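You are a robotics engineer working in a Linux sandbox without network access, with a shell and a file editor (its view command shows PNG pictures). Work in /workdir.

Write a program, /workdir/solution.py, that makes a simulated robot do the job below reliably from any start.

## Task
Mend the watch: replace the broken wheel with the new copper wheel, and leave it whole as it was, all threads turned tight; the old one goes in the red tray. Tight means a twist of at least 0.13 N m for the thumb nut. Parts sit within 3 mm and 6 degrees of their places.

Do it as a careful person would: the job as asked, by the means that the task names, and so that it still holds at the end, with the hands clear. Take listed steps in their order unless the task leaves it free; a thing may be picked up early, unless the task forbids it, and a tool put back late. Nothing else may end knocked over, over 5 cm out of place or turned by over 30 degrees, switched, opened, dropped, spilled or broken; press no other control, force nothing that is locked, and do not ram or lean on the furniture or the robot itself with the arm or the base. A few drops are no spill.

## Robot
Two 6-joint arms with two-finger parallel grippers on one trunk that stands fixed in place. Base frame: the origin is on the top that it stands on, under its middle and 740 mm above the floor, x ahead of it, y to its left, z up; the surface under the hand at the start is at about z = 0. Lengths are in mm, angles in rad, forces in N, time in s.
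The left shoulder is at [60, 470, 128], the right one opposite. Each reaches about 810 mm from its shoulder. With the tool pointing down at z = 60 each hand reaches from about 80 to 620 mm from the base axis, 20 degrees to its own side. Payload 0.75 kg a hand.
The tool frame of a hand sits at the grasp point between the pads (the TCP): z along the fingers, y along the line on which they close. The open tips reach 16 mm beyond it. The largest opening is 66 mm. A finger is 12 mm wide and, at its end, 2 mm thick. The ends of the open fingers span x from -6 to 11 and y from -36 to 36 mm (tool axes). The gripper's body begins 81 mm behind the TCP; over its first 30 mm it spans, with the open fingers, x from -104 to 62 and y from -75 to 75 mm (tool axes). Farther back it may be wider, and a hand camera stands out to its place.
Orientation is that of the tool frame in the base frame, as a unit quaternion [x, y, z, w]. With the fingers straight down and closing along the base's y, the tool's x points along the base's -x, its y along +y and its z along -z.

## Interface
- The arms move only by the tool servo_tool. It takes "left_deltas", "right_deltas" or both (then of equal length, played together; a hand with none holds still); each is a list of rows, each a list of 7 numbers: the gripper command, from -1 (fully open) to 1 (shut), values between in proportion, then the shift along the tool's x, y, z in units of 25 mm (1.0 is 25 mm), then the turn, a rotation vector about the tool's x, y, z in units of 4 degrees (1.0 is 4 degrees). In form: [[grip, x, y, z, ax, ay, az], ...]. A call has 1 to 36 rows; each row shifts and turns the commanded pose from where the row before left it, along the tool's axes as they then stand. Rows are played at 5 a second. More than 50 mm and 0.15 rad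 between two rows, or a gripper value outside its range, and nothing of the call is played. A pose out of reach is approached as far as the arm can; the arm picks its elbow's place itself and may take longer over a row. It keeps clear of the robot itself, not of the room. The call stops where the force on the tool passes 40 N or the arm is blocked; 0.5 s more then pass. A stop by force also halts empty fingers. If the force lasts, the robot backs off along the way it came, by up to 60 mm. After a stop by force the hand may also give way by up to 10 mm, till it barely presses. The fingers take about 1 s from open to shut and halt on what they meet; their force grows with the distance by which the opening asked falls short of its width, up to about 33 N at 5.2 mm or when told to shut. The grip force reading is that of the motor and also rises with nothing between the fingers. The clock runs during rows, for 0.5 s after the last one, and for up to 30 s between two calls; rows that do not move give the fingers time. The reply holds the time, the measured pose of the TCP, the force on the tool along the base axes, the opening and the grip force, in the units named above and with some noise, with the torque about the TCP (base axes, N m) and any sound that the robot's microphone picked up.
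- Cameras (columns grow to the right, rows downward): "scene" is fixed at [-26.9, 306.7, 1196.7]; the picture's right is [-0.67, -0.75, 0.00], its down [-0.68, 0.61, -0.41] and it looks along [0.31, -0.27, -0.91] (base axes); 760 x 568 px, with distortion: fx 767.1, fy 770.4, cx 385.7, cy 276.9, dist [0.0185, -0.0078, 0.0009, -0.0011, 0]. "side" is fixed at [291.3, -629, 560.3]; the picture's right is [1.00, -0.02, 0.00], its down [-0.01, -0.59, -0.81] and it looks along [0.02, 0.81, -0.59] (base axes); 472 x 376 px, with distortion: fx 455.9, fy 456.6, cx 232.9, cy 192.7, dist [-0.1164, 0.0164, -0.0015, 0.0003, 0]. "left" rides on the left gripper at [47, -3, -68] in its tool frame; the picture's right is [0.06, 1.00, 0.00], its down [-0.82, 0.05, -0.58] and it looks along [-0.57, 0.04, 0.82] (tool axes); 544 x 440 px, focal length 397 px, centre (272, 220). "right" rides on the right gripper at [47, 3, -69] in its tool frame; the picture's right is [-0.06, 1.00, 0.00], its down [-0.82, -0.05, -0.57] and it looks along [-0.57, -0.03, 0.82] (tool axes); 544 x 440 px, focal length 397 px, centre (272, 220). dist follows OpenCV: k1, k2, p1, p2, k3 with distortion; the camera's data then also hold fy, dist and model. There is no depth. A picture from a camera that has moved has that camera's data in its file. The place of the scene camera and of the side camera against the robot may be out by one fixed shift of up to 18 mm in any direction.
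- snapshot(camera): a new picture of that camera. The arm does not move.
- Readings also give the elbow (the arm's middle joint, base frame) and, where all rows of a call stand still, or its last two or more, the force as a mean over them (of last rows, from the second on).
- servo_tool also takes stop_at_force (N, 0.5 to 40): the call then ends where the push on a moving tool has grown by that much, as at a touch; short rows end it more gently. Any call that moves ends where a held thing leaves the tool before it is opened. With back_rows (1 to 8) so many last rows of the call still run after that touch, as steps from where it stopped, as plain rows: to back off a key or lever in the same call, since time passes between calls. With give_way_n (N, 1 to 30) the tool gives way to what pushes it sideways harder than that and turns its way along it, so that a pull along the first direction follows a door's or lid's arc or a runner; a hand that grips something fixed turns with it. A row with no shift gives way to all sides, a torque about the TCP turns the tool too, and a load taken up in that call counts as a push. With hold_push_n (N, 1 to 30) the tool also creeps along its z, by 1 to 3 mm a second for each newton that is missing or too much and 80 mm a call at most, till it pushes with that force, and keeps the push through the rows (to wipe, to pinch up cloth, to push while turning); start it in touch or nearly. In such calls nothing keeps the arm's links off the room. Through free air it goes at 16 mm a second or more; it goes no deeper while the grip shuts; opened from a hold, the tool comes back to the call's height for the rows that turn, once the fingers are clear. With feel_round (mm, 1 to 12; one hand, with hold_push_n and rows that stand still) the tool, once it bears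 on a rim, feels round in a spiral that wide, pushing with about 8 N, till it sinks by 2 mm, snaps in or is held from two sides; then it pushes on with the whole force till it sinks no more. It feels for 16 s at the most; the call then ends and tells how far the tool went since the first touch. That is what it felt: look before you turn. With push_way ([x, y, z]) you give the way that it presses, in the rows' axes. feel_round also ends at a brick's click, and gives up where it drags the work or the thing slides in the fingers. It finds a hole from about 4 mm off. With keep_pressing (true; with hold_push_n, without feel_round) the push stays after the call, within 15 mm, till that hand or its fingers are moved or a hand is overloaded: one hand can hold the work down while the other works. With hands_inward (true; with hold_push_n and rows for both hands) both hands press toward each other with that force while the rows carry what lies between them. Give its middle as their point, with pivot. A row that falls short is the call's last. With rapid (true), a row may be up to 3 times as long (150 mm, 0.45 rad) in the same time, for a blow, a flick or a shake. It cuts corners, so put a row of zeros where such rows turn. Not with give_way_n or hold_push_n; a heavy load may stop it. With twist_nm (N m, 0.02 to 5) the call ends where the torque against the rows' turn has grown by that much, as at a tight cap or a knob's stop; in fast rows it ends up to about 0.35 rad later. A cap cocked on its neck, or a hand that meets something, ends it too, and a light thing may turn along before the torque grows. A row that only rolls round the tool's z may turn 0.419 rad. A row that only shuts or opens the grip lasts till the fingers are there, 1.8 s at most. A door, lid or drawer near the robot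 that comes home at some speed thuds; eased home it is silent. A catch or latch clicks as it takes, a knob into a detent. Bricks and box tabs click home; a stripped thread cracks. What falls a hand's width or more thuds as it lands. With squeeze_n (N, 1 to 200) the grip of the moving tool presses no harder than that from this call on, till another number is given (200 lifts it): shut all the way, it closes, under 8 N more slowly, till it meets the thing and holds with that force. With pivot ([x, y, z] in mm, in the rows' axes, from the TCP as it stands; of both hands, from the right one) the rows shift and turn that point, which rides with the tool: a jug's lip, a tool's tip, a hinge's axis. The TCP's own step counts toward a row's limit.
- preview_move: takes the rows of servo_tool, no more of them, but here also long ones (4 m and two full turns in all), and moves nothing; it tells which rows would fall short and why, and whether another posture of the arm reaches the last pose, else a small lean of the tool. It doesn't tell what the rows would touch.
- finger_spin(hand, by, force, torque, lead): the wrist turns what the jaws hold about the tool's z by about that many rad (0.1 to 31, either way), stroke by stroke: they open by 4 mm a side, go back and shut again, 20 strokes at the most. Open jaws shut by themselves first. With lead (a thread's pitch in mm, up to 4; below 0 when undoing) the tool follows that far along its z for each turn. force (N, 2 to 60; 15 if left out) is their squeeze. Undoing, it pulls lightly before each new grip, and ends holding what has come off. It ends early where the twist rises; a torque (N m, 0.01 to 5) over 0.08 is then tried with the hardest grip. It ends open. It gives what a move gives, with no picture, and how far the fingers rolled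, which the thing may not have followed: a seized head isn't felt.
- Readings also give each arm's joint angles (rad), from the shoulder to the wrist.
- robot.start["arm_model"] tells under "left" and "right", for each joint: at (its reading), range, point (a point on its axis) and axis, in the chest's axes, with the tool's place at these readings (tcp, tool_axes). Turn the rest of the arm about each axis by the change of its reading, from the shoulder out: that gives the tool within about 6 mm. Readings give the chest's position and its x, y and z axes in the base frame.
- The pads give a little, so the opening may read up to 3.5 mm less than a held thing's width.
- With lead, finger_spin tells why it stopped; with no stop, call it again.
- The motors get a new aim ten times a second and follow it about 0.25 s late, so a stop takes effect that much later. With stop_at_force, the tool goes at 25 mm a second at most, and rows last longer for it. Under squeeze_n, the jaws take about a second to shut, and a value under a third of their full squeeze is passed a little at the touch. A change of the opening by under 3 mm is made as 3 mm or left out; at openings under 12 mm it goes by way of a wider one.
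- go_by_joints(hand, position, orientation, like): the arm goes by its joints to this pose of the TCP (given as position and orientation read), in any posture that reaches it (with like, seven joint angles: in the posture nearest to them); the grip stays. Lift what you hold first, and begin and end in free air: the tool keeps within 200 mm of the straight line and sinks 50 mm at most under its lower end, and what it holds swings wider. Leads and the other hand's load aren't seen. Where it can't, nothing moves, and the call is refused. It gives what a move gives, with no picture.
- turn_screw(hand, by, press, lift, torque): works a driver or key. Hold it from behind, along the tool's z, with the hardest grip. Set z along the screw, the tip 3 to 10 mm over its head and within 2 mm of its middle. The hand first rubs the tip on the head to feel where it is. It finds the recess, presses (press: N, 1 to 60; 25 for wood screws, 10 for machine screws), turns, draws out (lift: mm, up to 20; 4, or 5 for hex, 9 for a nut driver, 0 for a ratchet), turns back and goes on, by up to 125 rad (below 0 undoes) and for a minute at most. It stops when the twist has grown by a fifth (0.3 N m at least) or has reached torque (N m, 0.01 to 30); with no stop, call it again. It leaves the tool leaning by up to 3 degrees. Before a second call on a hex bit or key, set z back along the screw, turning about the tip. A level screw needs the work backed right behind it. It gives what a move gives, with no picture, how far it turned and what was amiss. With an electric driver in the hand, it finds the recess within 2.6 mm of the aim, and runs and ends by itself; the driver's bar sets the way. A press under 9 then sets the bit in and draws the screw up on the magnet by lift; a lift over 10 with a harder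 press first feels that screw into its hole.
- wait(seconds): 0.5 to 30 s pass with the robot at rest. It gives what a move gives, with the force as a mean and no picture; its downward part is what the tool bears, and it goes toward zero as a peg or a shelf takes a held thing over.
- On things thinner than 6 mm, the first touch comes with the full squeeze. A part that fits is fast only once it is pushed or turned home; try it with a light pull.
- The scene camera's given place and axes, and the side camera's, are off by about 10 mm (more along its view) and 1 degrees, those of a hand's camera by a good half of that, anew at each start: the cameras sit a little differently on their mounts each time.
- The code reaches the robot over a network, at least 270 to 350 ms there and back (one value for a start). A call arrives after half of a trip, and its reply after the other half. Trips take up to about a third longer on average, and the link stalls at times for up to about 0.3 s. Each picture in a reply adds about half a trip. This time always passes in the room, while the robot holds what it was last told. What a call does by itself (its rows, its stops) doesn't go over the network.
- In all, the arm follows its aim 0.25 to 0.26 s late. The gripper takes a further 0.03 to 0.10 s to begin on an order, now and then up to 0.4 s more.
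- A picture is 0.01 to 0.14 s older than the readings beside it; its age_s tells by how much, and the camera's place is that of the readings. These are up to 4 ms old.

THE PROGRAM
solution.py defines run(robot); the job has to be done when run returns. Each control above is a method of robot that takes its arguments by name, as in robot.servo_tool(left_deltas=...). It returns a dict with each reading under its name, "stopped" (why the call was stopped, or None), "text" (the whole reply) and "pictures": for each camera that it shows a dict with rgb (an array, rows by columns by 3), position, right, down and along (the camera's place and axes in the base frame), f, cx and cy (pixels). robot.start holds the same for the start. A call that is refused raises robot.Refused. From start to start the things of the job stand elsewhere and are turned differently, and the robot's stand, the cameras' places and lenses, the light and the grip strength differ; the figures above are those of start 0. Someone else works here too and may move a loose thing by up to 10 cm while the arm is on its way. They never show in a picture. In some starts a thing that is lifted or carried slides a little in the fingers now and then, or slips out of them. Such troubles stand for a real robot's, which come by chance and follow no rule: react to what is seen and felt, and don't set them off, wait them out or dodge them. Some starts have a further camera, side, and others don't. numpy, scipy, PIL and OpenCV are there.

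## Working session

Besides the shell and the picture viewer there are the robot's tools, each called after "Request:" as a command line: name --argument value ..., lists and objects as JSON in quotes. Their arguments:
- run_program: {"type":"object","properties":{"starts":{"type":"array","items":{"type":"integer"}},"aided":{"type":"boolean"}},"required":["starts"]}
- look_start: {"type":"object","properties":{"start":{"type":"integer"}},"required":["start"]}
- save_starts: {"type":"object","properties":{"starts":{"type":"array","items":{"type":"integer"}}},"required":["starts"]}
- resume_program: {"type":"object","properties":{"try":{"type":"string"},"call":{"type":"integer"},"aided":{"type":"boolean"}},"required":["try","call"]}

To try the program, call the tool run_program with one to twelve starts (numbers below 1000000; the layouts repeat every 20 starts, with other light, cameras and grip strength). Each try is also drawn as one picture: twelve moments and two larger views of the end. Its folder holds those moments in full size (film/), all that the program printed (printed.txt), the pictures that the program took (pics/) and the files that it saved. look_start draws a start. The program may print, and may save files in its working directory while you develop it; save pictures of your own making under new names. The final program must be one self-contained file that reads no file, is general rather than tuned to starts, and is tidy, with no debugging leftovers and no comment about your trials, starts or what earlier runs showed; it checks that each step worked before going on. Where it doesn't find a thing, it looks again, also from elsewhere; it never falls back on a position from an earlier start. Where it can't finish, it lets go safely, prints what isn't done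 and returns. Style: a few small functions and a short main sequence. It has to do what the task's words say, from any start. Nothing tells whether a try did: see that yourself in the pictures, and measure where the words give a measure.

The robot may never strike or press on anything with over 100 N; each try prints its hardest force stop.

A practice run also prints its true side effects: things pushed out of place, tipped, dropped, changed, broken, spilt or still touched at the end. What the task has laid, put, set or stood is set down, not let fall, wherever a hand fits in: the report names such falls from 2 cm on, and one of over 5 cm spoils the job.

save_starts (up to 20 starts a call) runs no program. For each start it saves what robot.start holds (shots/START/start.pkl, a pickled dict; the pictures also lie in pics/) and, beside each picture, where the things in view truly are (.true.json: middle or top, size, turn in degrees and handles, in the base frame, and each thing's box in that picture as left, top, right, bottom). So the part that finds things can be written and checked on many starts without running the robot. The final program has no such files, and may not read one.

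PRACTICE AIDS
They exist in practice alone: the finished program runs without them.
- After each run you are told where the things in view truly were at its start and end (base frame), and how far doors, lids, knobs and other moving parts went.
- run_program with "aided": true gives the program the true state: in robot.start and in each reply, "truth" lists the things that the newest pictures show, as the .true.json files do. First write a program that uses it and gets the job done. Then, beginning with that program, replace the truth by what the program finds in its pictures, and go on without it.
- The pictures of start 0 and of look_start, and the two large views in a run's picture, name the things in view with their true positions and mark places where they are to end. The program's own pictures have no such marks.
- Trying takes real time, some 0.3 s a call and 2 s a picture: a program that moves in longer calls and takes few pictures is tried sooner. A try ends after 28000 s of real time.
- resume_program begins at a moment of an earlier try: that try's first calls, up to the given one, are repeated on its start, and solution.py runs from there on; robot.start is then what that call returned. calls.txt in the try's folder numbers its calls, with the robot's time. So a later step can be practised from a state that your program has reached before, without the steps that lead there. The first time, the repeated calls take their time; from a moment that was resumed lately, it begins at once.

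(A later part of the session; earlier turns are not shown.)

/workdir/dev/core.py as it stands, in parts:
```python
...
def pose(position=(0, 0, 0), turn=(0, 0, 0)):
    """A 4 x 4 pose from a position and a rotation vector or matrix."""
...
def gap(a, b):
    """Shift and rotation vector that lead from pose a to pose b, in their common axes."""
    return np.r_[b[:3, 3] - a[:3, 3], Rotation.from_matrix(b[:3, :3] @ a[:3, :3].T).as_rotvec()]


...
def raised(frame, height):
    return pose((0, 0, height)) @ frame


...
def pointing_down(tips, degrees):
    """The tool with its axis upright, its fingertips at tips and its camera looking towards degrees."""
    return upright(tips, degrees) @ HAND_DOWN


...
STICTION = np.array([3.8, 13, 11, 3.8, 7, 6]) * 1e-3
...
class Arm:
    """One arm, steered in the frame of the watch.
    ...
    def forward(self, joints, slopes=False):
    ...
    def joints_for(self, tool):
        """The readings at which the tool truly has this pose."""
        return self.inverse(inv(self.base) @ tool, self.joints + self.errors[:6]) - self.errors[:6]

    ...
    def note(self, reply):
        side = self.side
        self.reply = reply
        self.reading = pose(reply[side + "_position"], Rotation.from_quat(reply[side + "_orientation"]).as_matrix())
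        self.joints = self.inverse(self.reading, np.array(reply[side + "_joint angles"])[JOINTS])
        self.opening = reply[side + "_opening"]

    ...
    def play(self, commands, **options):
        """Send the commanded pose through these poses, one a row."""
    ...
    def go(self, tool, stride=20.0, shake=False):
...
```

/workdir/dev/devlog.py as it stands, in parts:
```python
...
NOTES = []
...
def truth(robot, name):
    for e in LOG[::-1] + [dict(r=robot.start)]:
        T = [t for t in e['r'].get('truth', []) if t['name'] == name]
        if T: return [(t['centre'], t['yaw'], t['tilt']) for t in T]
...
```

```bash
cd /workdir; ls -la . dev runs; cat dev/core.py
```

```text
.:
total 56
drwxr-xr-x  8 agent agent  4096 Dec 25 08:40 .
drwxr-xr-x 22 root  root   4096 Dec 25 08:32 ..
drwxr-xr-x  2 agent agent  4096 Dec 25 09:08 dev
drwxr-xr-x  2 agent agent  4096 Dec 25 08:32 pics
drwxr-xr-x 12 agent agent  4096 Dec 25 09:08 runs
drwxr-xr-x 22 agent agent  4096 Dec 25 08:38 shots
-rw-r--r--  1 agent agent 21630 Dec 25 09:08 solution.py
drwxr-xr-x  3 agent agent  4096 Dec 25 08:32 start0
drwxr-xr-x  2 agent agent  4096 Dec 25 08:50 v

dev:
total 128
drwxr-xr-x 2 agent agent  4096 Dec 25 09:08 .
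drwxr-xr-x 8 agent agent  4096 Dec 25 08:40 ..
-rw-r--r-- 1 agent agent   852 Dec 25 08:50 an1.py
-rw-r--r-- 1 agent agent   767 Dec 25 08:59 an2.py
-rw-r--r-- 1 agent agent  2284 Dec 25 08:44 base0.py
-rw-r--r-- 1 agent agent 16919 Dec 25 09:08 core.py
-rw-r--r-- 1 agent agent   865 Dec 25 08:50 crop.py
-rw-r--r-- 1 agent agent  2424 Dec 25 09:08 devlog.py
-rw-r--r-- 1 agent agent  1420 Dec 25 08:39 e1.py
-rw-r--r-- 1 agent agent  1409 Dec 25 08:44 e2.py
-rw-r--r-- 1 agent agent  1606 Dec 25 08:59 e3.py
-rw-r--r-- 1 agent agent   985 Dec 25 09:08 e4.py
-rw-r--r-- 1 agent agent   216 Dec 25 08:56 g.npy
-rw-r--r-- 1 agent agent  1209 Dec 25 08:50 kin.py
-rw-r--r-- 1 agent agent  6773 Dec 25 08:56 mounts.pkl
-rw-r--r-- 1 agent agent  5135 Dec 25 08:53 poses.pkl
-rw-r--r-- 1 agent agent  1319 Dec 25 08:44 sheet.py
-rw-r--r-- 1 agent agent  1173 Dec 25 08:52 t1.py
-rw-r--r-- 1 agent agent   792 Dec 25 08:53 t2.py
-rw-r--r-- 1 agent agent  1131 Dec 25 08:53 t3.py
-rw-r--r-- 1 agent agent  3899 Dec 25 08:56 t4.py
-rw-r--r-- 1 agent agent   604 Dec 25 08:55 t5.py
-rw-r--r-- 1 agent agent   499 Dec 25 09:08 t6.py
-rw-r--r-- 1 agent agent  5118 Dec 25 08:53 v0.py
-rw-r--r-- 1 agent agent  1302 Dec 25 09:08 x_common.py

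runs:
total 48
drwxr-xr-x 12 agent agent 4096 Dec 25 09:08 .
drwxr-xr-x  8 agent agent 4096 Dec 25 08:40 ..
drwxr-xr-x  4 agent agent 4096 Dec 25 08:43 002_start0
drwxr-xr-x  4 agent agent 4096 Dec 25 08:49 003_start0
drwxr-xr-x  4 agent agent 4096 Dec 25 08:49 003_start7
drwxr-xr-x  4 agent agent 4096 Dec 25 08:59 004_start0
drwxr-xr-x  4 agent agent 4096 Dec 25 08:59 004_start11
drwxr-xr-x  4 agent agent 4096 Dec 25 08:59 004_start5
drwxr-xr-x  4 agent agent 4096 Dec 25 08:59 004_start7
drwxr-xr-x  4 agent agent 4096 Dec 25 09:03 005_start0
drwxr-xr-x  4 agent agent 4096 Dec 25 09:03 005_start7
drwxr-xr-x  4 agent agent 4096 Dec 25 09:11 006_start0
import cv2
import numpy as np
from numpy.linalg import inv, norm
from scipy.ndimage import gaussian_filter1d
from scipy.optimize import least_squares
from scipy.spatial.transform import Rotation

# ---------------------------------------------------------------- geometry

UP = np.array([0.0, 0.0, 1.0])


def pose(position=(0, 0, 0), turn=(0, 0, 0)):
    """A 4 x 4 pose from a position and a rotation vector or matrix."""
    out = np.eye(4)
    turn = np.asarray(turn, float)
    out[:3, :3] = turn if turn.ndim == 2 else cv2.Rodrigues(turn)[0]
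    out[:3, 3] = position
    return out


def place(frame, points):
    return np.asarray(points, float) @ frame[:3, :3].T + frame[:3, 3]


def gap(a, b):
    """Shift and rotation vector that lead from pose a to pose b, in their common axes."""
    return np.r_[b[:3, 3] - a[:3, 3], Rotation.from_matrix(b[:3, :3] @ a[:3, :3].T).as_rotvec()]


def nudged(frame, step):
    return pose(frame[:3, 3] + step[:3], cv2.Rodrigues(np.asarray(step[3:], float))[0] @ frame[:3, :3])


def raised(frame, height):
    return pose((0, 0, height)) @ frame


def polar(radius, degrees, z=0.0):
    angle = np.radians(degrees)
    return np.stack(np.broadcast_arrays(radius * np.cos(angle), radius * np.sin(angle), z), -1)


def upright(position, degrees=0.0):
    return pose(position, UP * np.radians(degrees))


def heading(frame):
    return np.degrees(np.arctan2(frame[1, 0], frame[0, 0]))


def lean(frame):
    return np.degrees(np.arccos(np.clip(frame[2, 2], -1, 1)))


def wrap(degrees, period=360.0):
    return (degrees + period / 2) % period - period / 2


TIP = 16.0
HAND_DOWN = pose((0, 0, TIP), np.diag([-1.0, 1.0, -1.0]))


def pointing_down(tips, degrees):
    """The tool with its axis upright, its fingertips at tips and its camera looking towards degrees."""
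    return upright(tips, degrees) @ HAND_DOWN


# ---------------------------------------------------------------- pictures

BRIGHT = np.array([1, 1, 1]) / 3
WARM = np.array([0.7, 0.0, -0.7])
BLUE = -WARM
GREEN = np.array([-0.8, 1.0, -0.2])


class View:
    """A picture and the pose of the camera that took it."""

    def __init__(self, picture, camera):
        self.rgb = picture["rgb"]
        self.camera = camera
        self.lens = np.array([[picture["f"], 0, picture["cx"] - 0.5],
                              [0, picture.get("fy", picture["f"]), picture["cy"] - 0.5], [0, 0, 1.0]])
        self.dist = np.array(picture.get("dist", np.zeros(5)), float)
        self.log = cv2.GaussianBlur(np.log(self.rgb.astype(np.float32) + 12), (0, 0), 0.6)
        self.blind = np.ones(self.rgb.shape[:2], np.uint8)
        self.blind[3:-3, 3:-3] = 0

    def project(self, points):
        local = (np.asarray(points, float) - self.camera[:3, 3]) @ self.camera[:3, :3]
        depth = np.maximum(local[..., 2], 5.0)
        x, y = local[..., 0] / depth, local[..., 1] / depth
        if self.dist.any():
            k1, k2, p1, p2, k3 = self.dist
            r2 = np.minimum(x * x + y * y, 1.0)
            scale = 1 + r2 * (k1 + r2 * (k2 + r2 * k3))
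            x, y = (x * scale + 2 * p1 * x * y + p2 * (r2 + 2 * x * x),
                    y * scale + 2 * p2 * x * y + p1 * (r2 + 2 * y * y))
        return np.stack([self.lens[0, 0] * x + self.lens[0, 2], self.lens[1, 1] * y + self.lens[1, 2]], -1)

    def sample(self, pixels, image=None):
        pixels = np.clip(pixels, -9, 9999).astype(np.float32)
        return cv2.remap(self.log if image is None else image, pixels[..., 0], pixels[..., 1],
                         cv2.INTER_LINEAR, borderMode=cv2.BORDER_REPLICATE)

    def sees(self, pixels):
        rows, columns = self.blind.shape
        return self.blind[np.clip(pixels[..., 1], 0, rows - 1).round().astype(int),
                          np.clip(pixels[..., 0], 0, columns - 1).round().astype(int)] == 0

    def hide(self, points, margin=3):
        """Leave out the part of the picture that the hull of these points covers."""
        hull = cv2.convexHull(np.clip(self.project(points), -3000, 3000).astype(np.int32))
        cv2.fillConvexPoly(self.blind, hull, 1)
        if margin:
            cv2.polylines(self.blind, [hull], True, 1, 2 * margin)


def camera_of(picture):
    axes = np.array([picture["right"], picture["down"], picture["along"]]).T
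    return pose(picture["position"], Rotation.from_matrix(axes).as_matrix())


class Curve:
    """Points on an edge, with its direction, the way across it, and what changes on that way.

    change is a weighting of the log colours that rises across the edge, "line" for a dark
    line, or "any" for any change of colour.
    """

    def __init__(self, points, along, across, change):
        self.points, self.along, self.across = np.broadcast_arrays(points, along, across)
        self.change = change

    def only(self, keep):
        return Curve(self.points[keep], self.along[keep], self.across[keep], self.change)


def circle(radius, z, change, count=60, centre=(0, 0)):
    degrees = (np.arange(count) + 0.5) * 360 / count
    return Curve(polar(radius, degrees, z) + [*centre[:2], 0], polar(1, degrees + 90), polar(1, degrees), change)


def lines(starts, ends, change, count, across=None):
    starts, ends = np.atleast_2d(starts, ends)
    share = (np.arange(count) + 0.5) / count
    points = (starts[:, None] + share[:, None] * (ends - starts)[:, None]).reshape(-1, 3)
    along = np.repeat((ends - starts) / norm(ends - starts, axis=1)[:, None], count, 0)
    return Curve(points, along, np.cross(along, UP) if across is None else np.asarray(across, float), change)


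def find_edges(view, frame, curve, reach):
    """Search across a curve for its edge. Gives its visible points, their finds, normals and success."""
    curve = curve.only(view.sees(view.project(place(frame, curve.points))))
    if not len(curve.points):
        return np.zeros((0, 3)), np.zeros((0, 2)), np.zeros((0, 2)), np.zeros(0, bool)
    at = view.project(place(frame, curve.points))
    normal = (view.project(place(frame, curve.points + 0.1 * curve.along)) - at)[:, ::-1] * [1, -1]
    normal /= norm(normal, axis=1)[:, None] + 1e-12
    outward = view.project(place(frame, curve.points + 0.1 * curve.across)) - at
    normal *= np.where((normal * outward).sum(1) < 0, -1, 1)[:, None]
    steps = np.arange(-reach - 3, reach + 3.01, 0.5)
    profile = view.sample(at[:, None] + steps[:, None] * normal[:, None])
    if isinstance(curve.change, np.ndarray):
        strength = 2 * gaussian_filter1d(profile @ curve.change, 2, axis=1, order=1)
    elif curve.change == "line":
        strength = 4 * gaussian_filter1d(profile @ BRIGHT, 2, axis=1, order=2)
    else:
        strength = 1.2 * norm(gaussian_filter1d(profile, 2, axis=1, order=1), axis=-1)
    strength, steps = strength[:, 5:-5], steps[5:-5]
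    before, here, after = strength[:, :-2], strength[:, 1:-1], strength[:, 2:]
    score = np.minimum(here, 0.15) * np.exp(-0.5 * (steps[1:-1] / reach) ** 2) * (here >= before) * (here > after)
    best = np.arange(len(at)), score.argmax(1)
    bend = np.minimum(before[best] - 2 * here[best] + after[best], -1e-9)
    offset = steps[1:-1][best[1]] + np.clip(0.25 * (before[best] - after[best]) / bend, -0.5, 0.5)
    return curve.points, at + offset[:, None] * normal, normal, score[best] > 0.012


def fit(view, shape, guess, slack, reaches):
    """Fit a shape's edges to a picture.

    shape gives the curves as seen from an eye point in its own frame. slack is how far the
    pose may be from guess (mm and rad). Gives the pose, the share of the visible edge points
    that agree with it, and their number.
    """
    step, stiffness = np.zeros(6), np.diag(1 / np.maximum(slack, 1e-6) ** 2)
    for reach in reaches:
        frame = nudged(guess, step)
        curves = shape(place(inv(frame), view.camera[:3, 3]))
        points, finds, normals, found = map(np.concatenate, zip(*(find_edges(view, frame, c, reach) for c in curves)))
        if found.sum() < 6:
            return guess, 0.0, 0

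        def misses(trial):
            return ((view.project(place(nudged(guess, trial), points)) - finds) * normals).sum(1)

        miss = misses(step)
        slope = np.array([misses(step + 1e-4 * axis) - miss for axis in np.eye(6)]).T / 1e-4
        for turn in range(5):
            weight = found / (1 + (miss / max(0.4, reach / (2 + 2 * turn))) ** 2)
            step = step - np.linalg.solve(slope.T @ (slope * weight[:, None]) + stiffness,
                                          slope.T @ (weight * miss) + stiffness @ step)
            miss = misses(step)
    agree = found & (abs(miss) < 1.0)
    return nudged(guess, step), agree.mean(), int(agree.sum())


# ---------------------------------------------------------------- shapes

def finger_corners(opening, side):
    """Tip corners (near, far, outer) and two points up the finger (far inner, near outer)."""
    return (np.array([[8.2, 0, TIP], [-1.6, 0, TIP], [8.2, 2, TIP], [-17.9, 4.55, -29], [16.4, 19.3, -24]])
            + [0, opening / 2, 0]) * [1, side, 1]


def finger_edges(opening):
    curves = []
    for side in (1, -1):
        near, far, outer, far_up, outer_up = finger_corners(opening, side)
        curves += [lines(near + 0.12 * (far - near), far + 0.12 * (near - far), BRIGHT, 14, (0, -side, 0)),
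                   lines(far + 0.05 * (far_up - far), far_up, BRIGHT, 25, (0, -side, 0)),
                   lines(outer + 0.05 * (outer_up - outer), outer_up, BRIGHT, 25, (1, side, 0))]
    return curves


def finger_hull(opening, side):
    near, far, outer, far_up, outer_up = finger_corners(opening, side)
    return np.array([near, far, outer, far + 1.4 * (far_up - far), outer + 1.4 * (outer_up - outer)])


def dial_ticks(degrees, inner, outer, count):
    return lines(polar(inner, degrees, 8), polar(outer, degrees, 8), "line", count)


DIAL_RIMS = [circle(86, 8, -BRIGHT, 180), circle(40, 8, BRIGHT, 90)]
DIAL_HOURS = [dial_ticks(np.arange(30, 360, 30), 74, 78.5, 5)]
DIAL_PRINT = DIAL_HOURS + [circle(42, 8, "line", 90), circle(60, 8, "line", 150), circle(83, 8, "line", 120),
                           dial_ticks(np.arange(0, 360, 6), 79.8, 81.5, 2)]
DIAL_SEAT = pose((0, 0, 32))


# ---------------------------------------------------------------- arms

class Trouble(Exception):
    """A step did not work."""


JOINTS = [0, 1, 3, 4, 5, 6]
STICTION = np.array([3.8, 13, 11, 3.8, 7, 6]) * 1e-3
SHAKE = [(-1) ** k * size * STICTION * [1, 1, -1, 1, 1, 1] for k, size in enumerate(np.linspace(2.1, 0.7, 10))]


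class Arm:
    """One arm, steered in the frame of the watch.

    The joints' readings are off, so every sight of the watch refits their offsets and the
    arm's place. The joints also stick, so precise moves end with a fading shake.
    """

    def __init__(self, robot, side, watch):
        self.robot, self.side = robot, side
        start = robot.start
        model = start["arm_model"][side]
        chest = np.array(start["chest position"])
        self.rest = np.array(model["at"])[JOINTS]
        self.limits = np.array(model["range"])[JOINTS]
        self.pivots = np.array(model["point"])[JOINTS] + chest
        self.axes = np.array(model["axis"])[JOINTS]
        self.axes /= norm(self.axes, axis=1)[:, None]
        self.tool_at_rest = pose(model["tcp"] + chest, Rotation.from_matrix(np.array(model["tool_axes"]).T).as_matrix())
        self.joints = self.rest
        self.note(start)
        self.command = self.tool_at_rest
        self.sag = np.array([0, 6e-3, 1e-3, 0, 0, 0])
        self.grip = -1.0
        self.first_base = self.base = inv(watch)
        self.errors = np.zeros(12)
        self.sights = []
        self.given_mount = inv(self.reading) @ camera_of(start["pictures"][side])
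        self.mount = self.given_mount

    # -- kinematics

    def forward(self, joints, slopes=False):
        frame, axes, pivots = np.eye(4), [], []
        for axis, pivot, angle in zip(self.axes, self.pivots, joints - self.rest):
            axes.append(frame[:3, :3] @ axis)
            pivots.append(place(frame, pivot))
            turn = cv2.Rodrigues(axis * angle)[0]
            frame = frame @ pose(pivot - turn @ pivot, turn)
        frame = frame @ self.tool_at_rest
        return (frame, np.hstack([np.cross(axes, frame[:3, 3] - pivots), axes]).T) if slopes else frame

    def inverse(self, goal, joints):
        for _ in range(40):
            frame, slopes = self.forward(joints, True)
            step = np.linalg.solve(slopes, gap(frame, goal))
            joints = joints + step * min(1.0, 0.3 / (abs(step).max() + 1e-12))
            joints[2] = max(joints[2], 0.02)
            if abs(step).max() < 1e-6:
                break
        return joints

    def joints_for(self, tool):
        """The readings at which the tool truly has this pose."""
        return self.inverse(inv(self.base) @ tool, self.joints + self.errors[:6]) - self.errors[:6]

    @property
    def tool(self):
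        return self.base @ self.forward(self.joints + self.errors[:6])

    # -- readings and pictures

    def note(self, reply):
        side = self.side
        self.reply = reply
        self.reading = pose(reply[side + "_position"], Rotation.from_quat(reply[side + "_orientation"]).as_matrix())
        self.joints = self.inverse(self.reading, np.array(reply[side + "_joint angles"])[JOINTS])
        self.opening = reply[side + "_opening"]

    def find_mount(self, picture):
        """Fix where the camera sits on the hand from the outline of the open fingers."""
        view = View(picture, self.given_mount)
        tips = pose((0, 0, TIP))
        curves = [Curve(c.points - TIP * UP, c.along, c.across, c.change) for c in finger_edges(self.opening)]
        tries = [fit(view, lambda eye: curves, pose((x, y, TIP + z)), [4, 4, 4, .007, .007, .007], (20, 12, 6, 3, 2))
                 for x, y, z in [(0, 0, 0), (5, 0, 3), (-5, 0, -3), (0, 4, 0), (0, -4, 0), (-5, 0, 8), (5, 0, -8)]]
        seen, share, _ = max(tries, key=lambda found: found[2])
        if share > 0.7:
            self.mount = tips @ inv(seen) @ self.given_mount
        return share > 0.7

    def look(self):
        picture = self.robot.snapshot(camera=self.side)["pictures"][self.side]
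        view = View(picture, self.tool @ self.mount)
        for side in (1, -1):
            view.hide(place(self.tool, finger_hull(self.opening, side)))
        return view

    def learn(self, tool):
        """Refit the arm's errors, now that the tool was seen to have this pose."""
        self.sights = self.sights[-14:] + [(self.joints, tool)]
        far = np.array([norm(gap(seen, tool) * [1, 1, 1, 30, 30, 30]) for _, seen in self.sights])
        doubt = 0.4 + far / 60
        doubt[-1] = 0.15
        prior = np.r_[[0.04] * 6, 20, 20, 2, 0.003, 0.003, 0.05]

        def misses(errors):
            base = pose(errors[6:9], errors[9:]) @ self.first_base
            each = [gap(base @ self.forward(joints + errors[:6]), seen) * [1, 1, 1, 100, 100, 100] / sigma
                    for (joints, seen), sigma in zip(self.sights, doubt)]
            return np.concatenate(each + [errors / prior])

        self.errors = least_squares(misses, self.errors, x_scale=prior, max_nfev=4).x
        self.base = pose(self.errors[6:9], self.errors[9:]) @ self.first_base

    # -- motion

    def play(self, commands, **options):
        """Send the commanded pose through these poses, one a row."""
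        for first in range(0, len(commands), 36):
            rows = []
            for goal in commands[first:first + 36]:
                step = gap(np.eye(4), inv(self.command) @ goal)
                rows.append([self.grip, *(step[:3] / 25).tolist(), *(np.degrees(step[3:]) / 4).tolist()])
                self.command = goal
            self.note(self.robot.servo_tool(**{self.side + "_deltas": rows}, **options))
            if self.reply["stopped"] or any("out of reach" in key for key in self.reply):
                self.command = self.forward(self.joints - self.sag)
                return False
        return True

    def route(self, goal, stride):
        """Commands on the straight way to the commanded pose goal."""
        step = gap(self.command, goal)
        rows = int(max(norm(step[:3]) / stride, norm(step[3:]) / 0.13)) + 1
        return [nudged(self.command, step * (k + 1) / rows) for k in range(rows)]

    def go(self, tool, stride=20.0, shake=False):
        aim = self.joints_for(tool) - self.sag
        commands = self.route(self.forward(aim), stride)
        if shake:
            commands += [self.forward(aim + offset) for offset in SHAKE]
        done = self.play(commands + [self.forward(aim)])
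        if done and shake:
            self.sag = self.sag + 0.7 * (self.joints - aim - self.sag)
        return done

    def set_opening(self, width, rows=1, **options):
        self.grip = float(np.clip(1 - width / 33, -1, 1))
        self.play([self.command] * rows, **options)
```

```bash
cd /workdir; cat dev/devlog.py dev/x_common.py dev/e4.py dev/sheet.py dev/crop.py dev/t6.py
```

```text
# ================= development only =================
import pickle, sys, traceback, base64, zlib
np.set_printoptions(linewidth=220, suppress=True, precision=2)
LOG = []
NOTES = []
class Spy:
    def __init__(s, robot):
        s.robot = robot; s.start = robot.start; s.Refused = robot.Refused; s.tag = ''
    def __getattr__(s, name):
        def call(**kw):
            r = getattr(s.robot, name)(**kw)
            k = dict(r); k['pictures'] = {c: {**p, 'rgb': cv2.imencode('.png', p['rgb'])[1].tobytes()} for c, p in r.get('pictures', {}).items()}
            f = sys._getframe(1); st = []
            while f and len(st) < 8: st.append(f.f_code.co_name); f = f.f_back
            LOG.append(dict(name=name, kw=kw, r=k, tag=s.tag, stack=st))
            return r
        return call
def extra(r):
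    std = ('time', 'left_', 'right_', 'chest', 'left joints', 'right joints', 'truth')
    return ' | '.join(l for l in r['text'].split('\n') if l and not l.startswith(std))
def rep(a, tag=''):
    r = a.reply; t = a.tool; s = a.side
    print(len(LOG), tag, s[0], 't%.0f' % r['time'], 'tips', place(t, (0, 0, TIP)), 'lean', np.degrees(gap(pointing_down((0,0,0), heading(t) + 180), t)[3:5]), 'yaw %.1f' % wrap(heading(t) + 180),
          'cmd-', gap(a.reading, a.command)[:3], 'F', r[s + '_contact_force'], 'Tz', r[s + '_wrist_torque'][2], 'o', a.opening, r[s + '_gripper_force'], extra(r), flush=True)
def truth(robot, name):
    for e in LOG[::-1] + [dict(r=robot.start)]:
        T = [t for t in e['r'].get('truth', []) if t['name'] == name]
        if T: return [(t['centre'], t['yaw'], t['tilt']) for t in T]
_look = Arm.look
def look(self):
    v = _look(self); LOG[-1].update(camera=v.camera.copy(), tool=self.tool, opening=self.opening, joints=self.joints, mount=self.mount); v.entry = LOG[-1]; return v
Arm.look = look
STATE = {}
def keep(*objs):
    STATE[len(LOG)] = pickle.dumps([{k: v for k, v in o.__dict__.items() if k not in ('robot', 'reply')} for o in objs])
def restore(robot, blob, *classes):
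    out = []
    for c, d in zip(classes, pickle.loads(zlib.decompress(base64.b64decode(blob)))):
        o = c.__new__(c); o.__dict__.update(d); o.robot = robot
        if c is Arm: o.note(robot.start)
        out.append(o)
    return out
def run(robot):
    robot = Spy(robot)
    try: main(robot)
    finally: pickle.dump(dict(start=robot.start, log=LOG, state=STATE, notes=NOTES), open('log.pkl', 'wb'))
def sight_dial(a, first=False):
    v = a.look(); g = DIAL_SEAT
    if first:
        g, s, n = fit(v, lambda e: DIAL_RIMS, g, [20, 20, 20, .1, .1, .01], (40, 30, 20, 10, 5))
        g, s, n = fit(v, lambda e: DIAL_RIMS + DIAL_HOURS, g, [20, 20, 20, .1, .1, .1], (20, 20, 10, 5))
    else:
        g, s, n = fit(v, lambda e: DIAL_RIMS + DIAL_HOURS, g, [5, 5, 5, .02, .02, .02], (12, 6))
    g, s, n = fit(v, lambda e: DIAL_PRINT, g, [5, 5, 5, .02, .02, .02], (3, 2, 1.5))
    t = DIAL_SEAT @ inv(g) @ a.tool
    print('   sight', len(LOG) - 1, '%.2f' % s, n, gap(a.tool, t) * [1, 1, 1, 57, 57, 57])
    if n > 80 and s > .5: a.learn(t); v.entry['seen'] = t @ a.mount
    return v
def settle(a, tool, tol=.4, n=3):
    for i in range(n):
        a.go(tool, shake=True); e = gap(tool, a.tool)
        print('   settle', e * [1, 1, 1, 57, 57, 57])
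        if norm(e[:2]) < tol and abs(e[2]) < 2 * tol: break
def glide(a, tool, stride=3., **kw):
    q0 = a.joints; q1 = a.joints_for(tool); n = int(norm(gap(a.tool, tool)[:3]) / stride) + 1
    pre = np.clip((q1 - q0) / .002, -1, 1) * STICTION - a.sag
    t0 = a.tool; st = gap(t0, tool)
    qs = [a.joints_for(nudged(t0, st * (k + 1) / n)) + pre for k in range(n)]
    return a.play([a.forward(q) for q in [q0 + pre] + qs + qs[-1:] + [q1 - a.sag]], **kw)
def main(robot):
    c = truth(robot, 'dial ring')[0][0]; W = pose((c[0], c[1], 0))
    L, R = Arm(robot, 'left', W), Arm(robot, 'right', W)
    for a in (L, R): print(a.find_mount(robot.start['pictures'][a.side]), gap(a.given_mount, a.mount))
    R.go(inv(W) @ pointing_down((250, -300, 200), 0))
    a = L
    a.go(pointing_down((-20, 0, 140), 0)); sight_dial(a, True)
    a.go(pointing_down((0, 30, 110), -70)); sight_dial(a)
    a.go(pointing_down((-20, 20, 110), 60)); sight_dial(a)
    a.grip = 1 - 30 / 33
    a.go(pointing_down((2, 0, 82), 0), shake=True); sight_dial(a)
    settle(a, pointing_down((2, 0, 78), 0)); rep(a)
    glide(a, pointing_down((2, 0, 64), 0)); rep(a, 'down'); sight_dial(a); rep(a)
    settle(a, pointing_down((2, 0, 64), 0)); rep(a)
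    keep(L, R)
    a.set_opening(0); rep(a, 'shut'); sight_dial(a)
    keep(L, R)
    for k in range(6):
        a.play(a.route(raised(a.command, 6), 3)); rep(a, 'pull'); sight_dial(a); print(truth(robot, 'centre cap'))
import pickle,sys,numpy as np,cv2
def pics(run):
    d=pickle.load(open(f'{run}/log.pkl','rb'))
    out=[]
    for i,e in enumerate(d['log']):
        for c,p in e['r'].get('pictures',{}).items():
            im=p['rgb']
            if isinstance(im,bytes): im=cv2.imdecode(np.frombuffer(im,np.uint8),1)
            out.append((i,e.get('tag',''),c,im))
    return out
def sheet(items,name,cols=3,scale=1.0):
    w,h=int(544*scale),int(440*scale)
    rows=(len(items)+cols-1)//cols
    W=np.zeros((rows*h,cols*w,3),np.uint8)
    for k,(i,tag,c,im) in enumerate(items):
        im=cv2.resize(im,(w,h),interpolation=cv2.INTER_AREA if scale<1 else cv2.INTER_CUBIC).copy()
        cv2.putText(im,f'{i} {tag}',(4,h-8),0,0.55,(0,255,0),1,cv2.LINE_AA)
        W[k//cols*h:k//cols*h+h,k%cols*w:k%cols*w+w]=im
    cv2.imwrite(name,W[...,::-1])
if __name__=='__main__':
    P=pics(sys.argv[1])
    print(' '.join(f'{i}:{t}' for i,t,c,_ in P)) if len(sys.argv)<3 else None
    if len(sys.argv)>2:
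        sel=sys.argv[2]
        if ':' in sel:
            a,b=map(int,sel.split(':')); P=[p for p in P if a<=p[0]<=b]
        elif sel!='all':
            s=list(map(int,sel.split(','))); P=[p for p in P if p[0] in s]
        sheet(P,'v/s.png',int(sys.argv[3]) if len(sys.argv)>3 else 3,float(sys.argv[4]) if len(sys.argv)>4 else 1)
import sys,cv2,numpy as np
sys.path.insert(0,'/workdir/dev')
from sheet import pics
def crops(run,specs,out='v/c.png',size=480,cols=3,gain=1.0):
    P={p[0]:p[3] for p in pics(run)}
    rows=(len(specs)+cols-1)//cols
    W=np.zeros((rows*size,cols*size,3),np.uint8)
    for k,(i,x,y,r) in enumerate(specs):
        s=size/(2*r); M=np.array([[s,0,-(x-r)*s],[0,s,-(y-r)*s]])
        im=cv2.warpAffine(P[i],M,(size,size),flags=cv2.INTER_CUBIC)
        im=(255*(im/255.)**(1/gain)).clip(0,255).astype(np.uint8)
        cv2.putText(im,f'{i} ({x},{y}) r{r}',(4,size-8),0,0.5,(0,255,0),1,cv2.LINE_AA)
        W[k//cols*size:k//cols*size+size,k%cols*size:k%cols*size+size]=im
    cv2.imwrite(out,W[...,::-1])
if __name__=='__main__':
    crops(sys.argv[1],eval(sys.argv[2]),gain=float(sys.argv[3]) if len(sys.argv)>3 else 1,cols=int(sys.argv[4]) if len(sys.argv)>4 else 3)
import sys,pickle; sys.path.insert(0,'/workdir/dev')
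import core
from core import *
np.set_printoptions(linewidth=220, suppress=True, precision=2)
class R: pass
f0=core.fit
def f1(*a):
    r=f0(*a); print('%.2f'%r[1],end=' '); return r
core.fit=f1
for i in range(20):
    R.start=pickle.load(open(f'shots/{i}/start.pkl','rb'))
    for s in('left','right'):
        a=Arm(R,s,np.eye(4)); ok=a.find_mount(R.start['pictures'][s]); print(gap(a.given_mount,a.mount)*[1,1,1,57,57,57],end=' ')
    print()
```

View /workdir/start0/pics/000_scene.png

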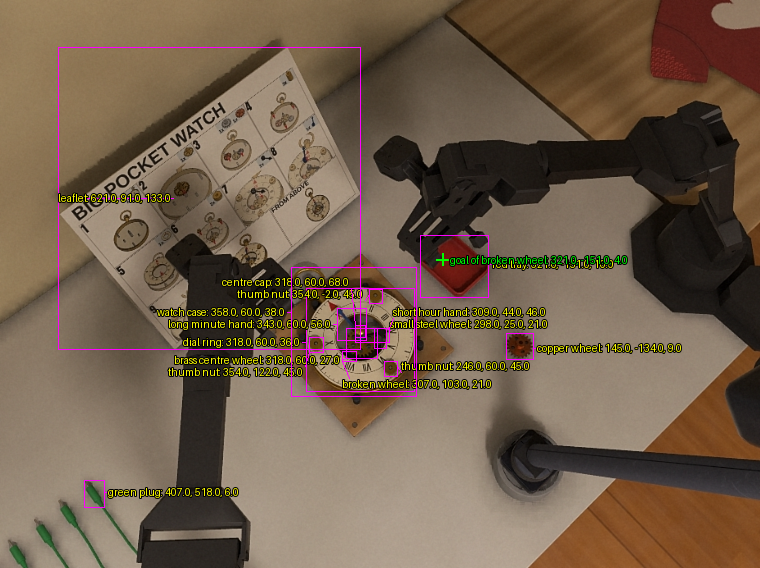

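```bash
cd /workdir; python3 dev/sheet.py runs/006_start0; python3 dev/sheet.py runs/006_start0 0:20 3 0.8; cat runs/006_start0/printed.txt
```

```text
2: 4: 6: 8: 13: 18: 20: 22: 24: 26: 28: 30:
True [-0.55 -0.18 -3.33 -0.01 -0.   -0.  ]
True [-1.28  0.15  8.33  0.   -0.   -0.  ]
   sight 2 0.95 388 [-3.73  0.35  1.31 -2.24  3.04  2.92]
   sight 4 0.90 336 [ 0.28 -1.03  0.31  0.02  0.05 -0.03]
   sight 6 0.94 234 [ 0.21  0.11  0.09  0.15 -0.    0.05]
   sight 8 0.98 203 [-0.3   0.15 -0.06 -0.24 -0.13 -0.08]
   settle [ 1.34  0.96 -1.36  0.38  0.19  0.1 ]
   settle [-1.07  0.37 -2.18  0.28 -0.03 -0.1 ]
   settle [-0.03 -0.15 -0.31 -0.07  0.07 -0.11]
12  l t31 tips [ 1.95 -0.17 77.69] lean [-0.07  0.07] yaw -0.1 cmd- [-0.48 -0.11  5.13] F [3.5, -6.6, -0.1] Tz 0.01 o 30.0 0.1 
13 down l t34 tips [ 2.04  1.17 65.93] lean [-0.15 -0.29] yaw 0.3 cmd- [-0.4  -1.44  3.09] F [0.9, -0.6, -0.2] Tz 0.01 o 30.0 0.0 
   sight 13 0.97 162 [-0.3  -0.28 -0.01  0.1   0.02  0.04]
14  l t34 tips [ 1.76  0.93 65.92] lean [-0.05 -0.27] yaw 0.3 cmd- [-0.4  -1.44  3.09] F [0.9, -0.6, -0.2] Tz 0.01 o 30.0 0.0 
   settle [-0.5   1.74 -1.06 -0.06 -0.17  0.11]
   settle [ 0.5  -0.66  4.76 -0.18 -0.16 -0.08]
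   settle [-1.61  0.12 -2.54  0.29  0.18 -0.03]
17  l t44 tips [ 0.34  0.2  61.46] lean [0.29 0.18] yaw -0.0 cmd- [ 1.15 -1.11  4.99] F [-0.3, 1.5, -1.5] Tz 0.02 o 30.0 0.1 
18 shut l t46 tips [ 0.45 -0.04 61.57] lean [0.17 0.18] yaw -0.0 cmd- [ 1.05 -0.91  4.89] F [0.2, -0.1, 0.3] Tz 0.03 o 14.9 33.6 
   sight 18 0.97 142 [ 0.18  0.14  0.09 -0.03 -0.03 -0.  ]
20 pull l t48 tips [ 1.07 -0.1  64.76] lean [0.25 0.27] yaw -0.1 cmd- [ 0.55 -0.71  7.79] F [-1.7, 1.6, -4.2] Tz 0.01 o 14.9 32.5 heard: pop
   sight 20 0.98 150 [-0.27  0.01  0.05 -0.11 -0.11  0.01]
[([318.0, 60.0, 71.0], -90.0, 0)]
22 pull l t50 tips [ 0.48  0.35 67.66] lean [0.51 0.32] yaw -0.1 cmd- [ 0.85 -1.11 10.89] F [-0.2, -0.2, -5.1] Tz 0.01 o 14.9 33.4 
   sight 22 0.97 156 [ 0.1  -0.07  0.29 -0.04 -0.01  0.06]
[([318.0, 60.0, 74.0], -90.0, 0)]
24 pull l t52 tips [ 0.39  0.73 72.55] lean [0.72 0.45] yaw -0.1 cmd- [ 0.95 -1.51 12.19] F [-0.6, -0.1, -4.5] Tz 0.02 o 14.9 33.5 
   sight 24 0.97 167 [ 0.03  0.    0.09 -0.04  0.02  0.  ]
[([318.0, 61.0, 79.0], -90.0, 1)]
26 pull l t54 tips [ 0.11  1.16 78.27] lean [0.47 0.37] yaw -0.2 cmd- [ 1.25 -2.01 12.49] F [0.1, -0.3, -4.4] Tz 0.03 o 14.9 33.5 
   sight 26 0.97 181 [ 0.08 -0.03 -0.04  0.19  0.08  0.06]
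[([318.0, 61.0, 84.0], -90.0, 0)]
28 pull l t56 tips [ 0.96 -0.   85.38] lean [0.61 0.33] yaw -0.1 cmd- [ 0.45 -0.81 11.29] F [-1.0, 0.0, -4.9] Tz -0.01 o 14.9 33.4 
   sight 28 0.94 185 [-0.11  0.24 -0.15 -0.19  0.01 -0.09]
[([318.0, 60.0, 91.0], -90.0, 0)]
30 pull l t58 tips [ 0.6   0.95 90.17] lean [0.56 0.45] yaw -0.4 cmd- [ 0.65 -1.61 12.39] F [0.3, -1.1, -4.0] Tz -0.02 o 14.9 33.4 
   sight 30 0.93 188 [-0.08 -0.21  0.21  0.04 -0.02  0.03]
[([318.0, 61.0, 97.0], -90.0, 1)]
```

View /workdir/v/s.png

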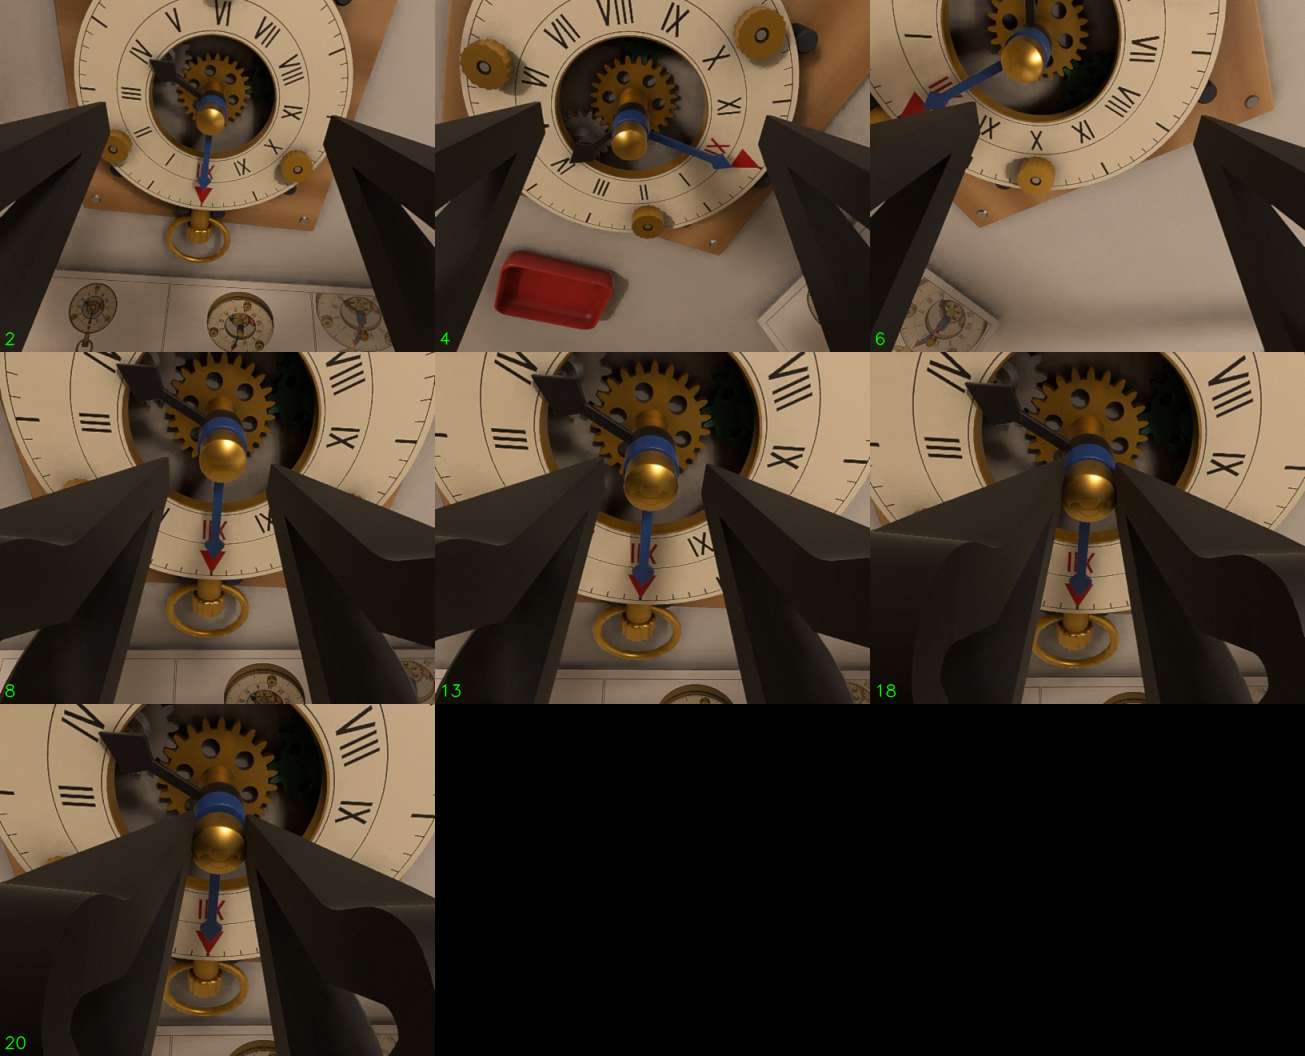

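```bash
cd /workdir; cat > dev/e5.py <<'EOF'
def step_to(a, qs, rows=2, shrink=0.0):
    q0 = a.joints; e = qs - q0
    lever = np.array([500, 500, 400, 200, 200, 60.])
    want = np.sign(e) * (abs(e) * lever > 0.12)
    off = np.where(want > 0, a.up, np.where(want < 0, a.dn, (a.up + a.dn) / 2))
    turning = (want != a.way) & (want != 0)
    off = off - turning * want * shrink * STICTION
    cmd = np.where(want != 0, qs, q0) + off
    a.play([a.forward(cmd)] * rows)
    moved = (a.joints - q0) * want * lever > 0.1
    lag = cmd - a.joints
    a.up = np.where((want > 0) & (moved | (lag > a.up)), lag, a.up)
    a.dn = np.where((want < 0) & (moved | (lag < a.dn)), lag, a.dn)
    a.way = want
    NOTES.append(dict(q0=q0, cmd=cmd, q=a.joints, goal=qs, rows=rows))
    return want
def main(robot):
    c = truth(robot, 'dial ring')[0][0]; W = pose((c[0], c[1], 0))
    L, R = Arm(robot, 'left', W), Arm(robot, 'right', W)
    R.go(inv(W) @ pointing_down((250, -300, 200), 0))
    a = L; rng = np.random.default_rng(1)
    a.up = STICTION - a.sag; a.dn = -STICTION - a.sag; a.way = np.zeros(6)
    def show(tag, T, want=None):
        print(tag, gap(T, a.tool)[:3], 'qerr', (a.joints - a.joints_for(T)) * 1e3, 'up', a.up * 1e3, 'dn', a.dn * 1e3, flush=True)
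    for P, rows in (((0, 0, 150), 2), ((-72, 0, 130), 4)):
        T = pointing_down(P, 0); a.go(T); a.way = np.zeros(6)
        for k in range(4): step_to(a, a.joints_for(T), rows, .1); show('hold', T)
        for k in range(3): a.note(robot.wait(seconds=1)); show('wait', T)
        for k in range(8):
            T = raised(T, -3); step_to(a, a.joints_for(T), rows, .1); show('down', T)
        for k in range(6):
            T = raised(T, 3); step_to(a, a.joints_for(T), rows, .1); show('up  ', T)
        for j in range(4):
            T = pose(rng.uniform(-2, 2, 3)) @ T
            for k in range(4): step_to(a, a.joints_for(T), rows, .1); show('rnd%d' % j, T)
EOF
cat dev/core.py dev/devlog.py dev/x_common.py dev/e5.py > solution.py
```

```text
(no output)
```

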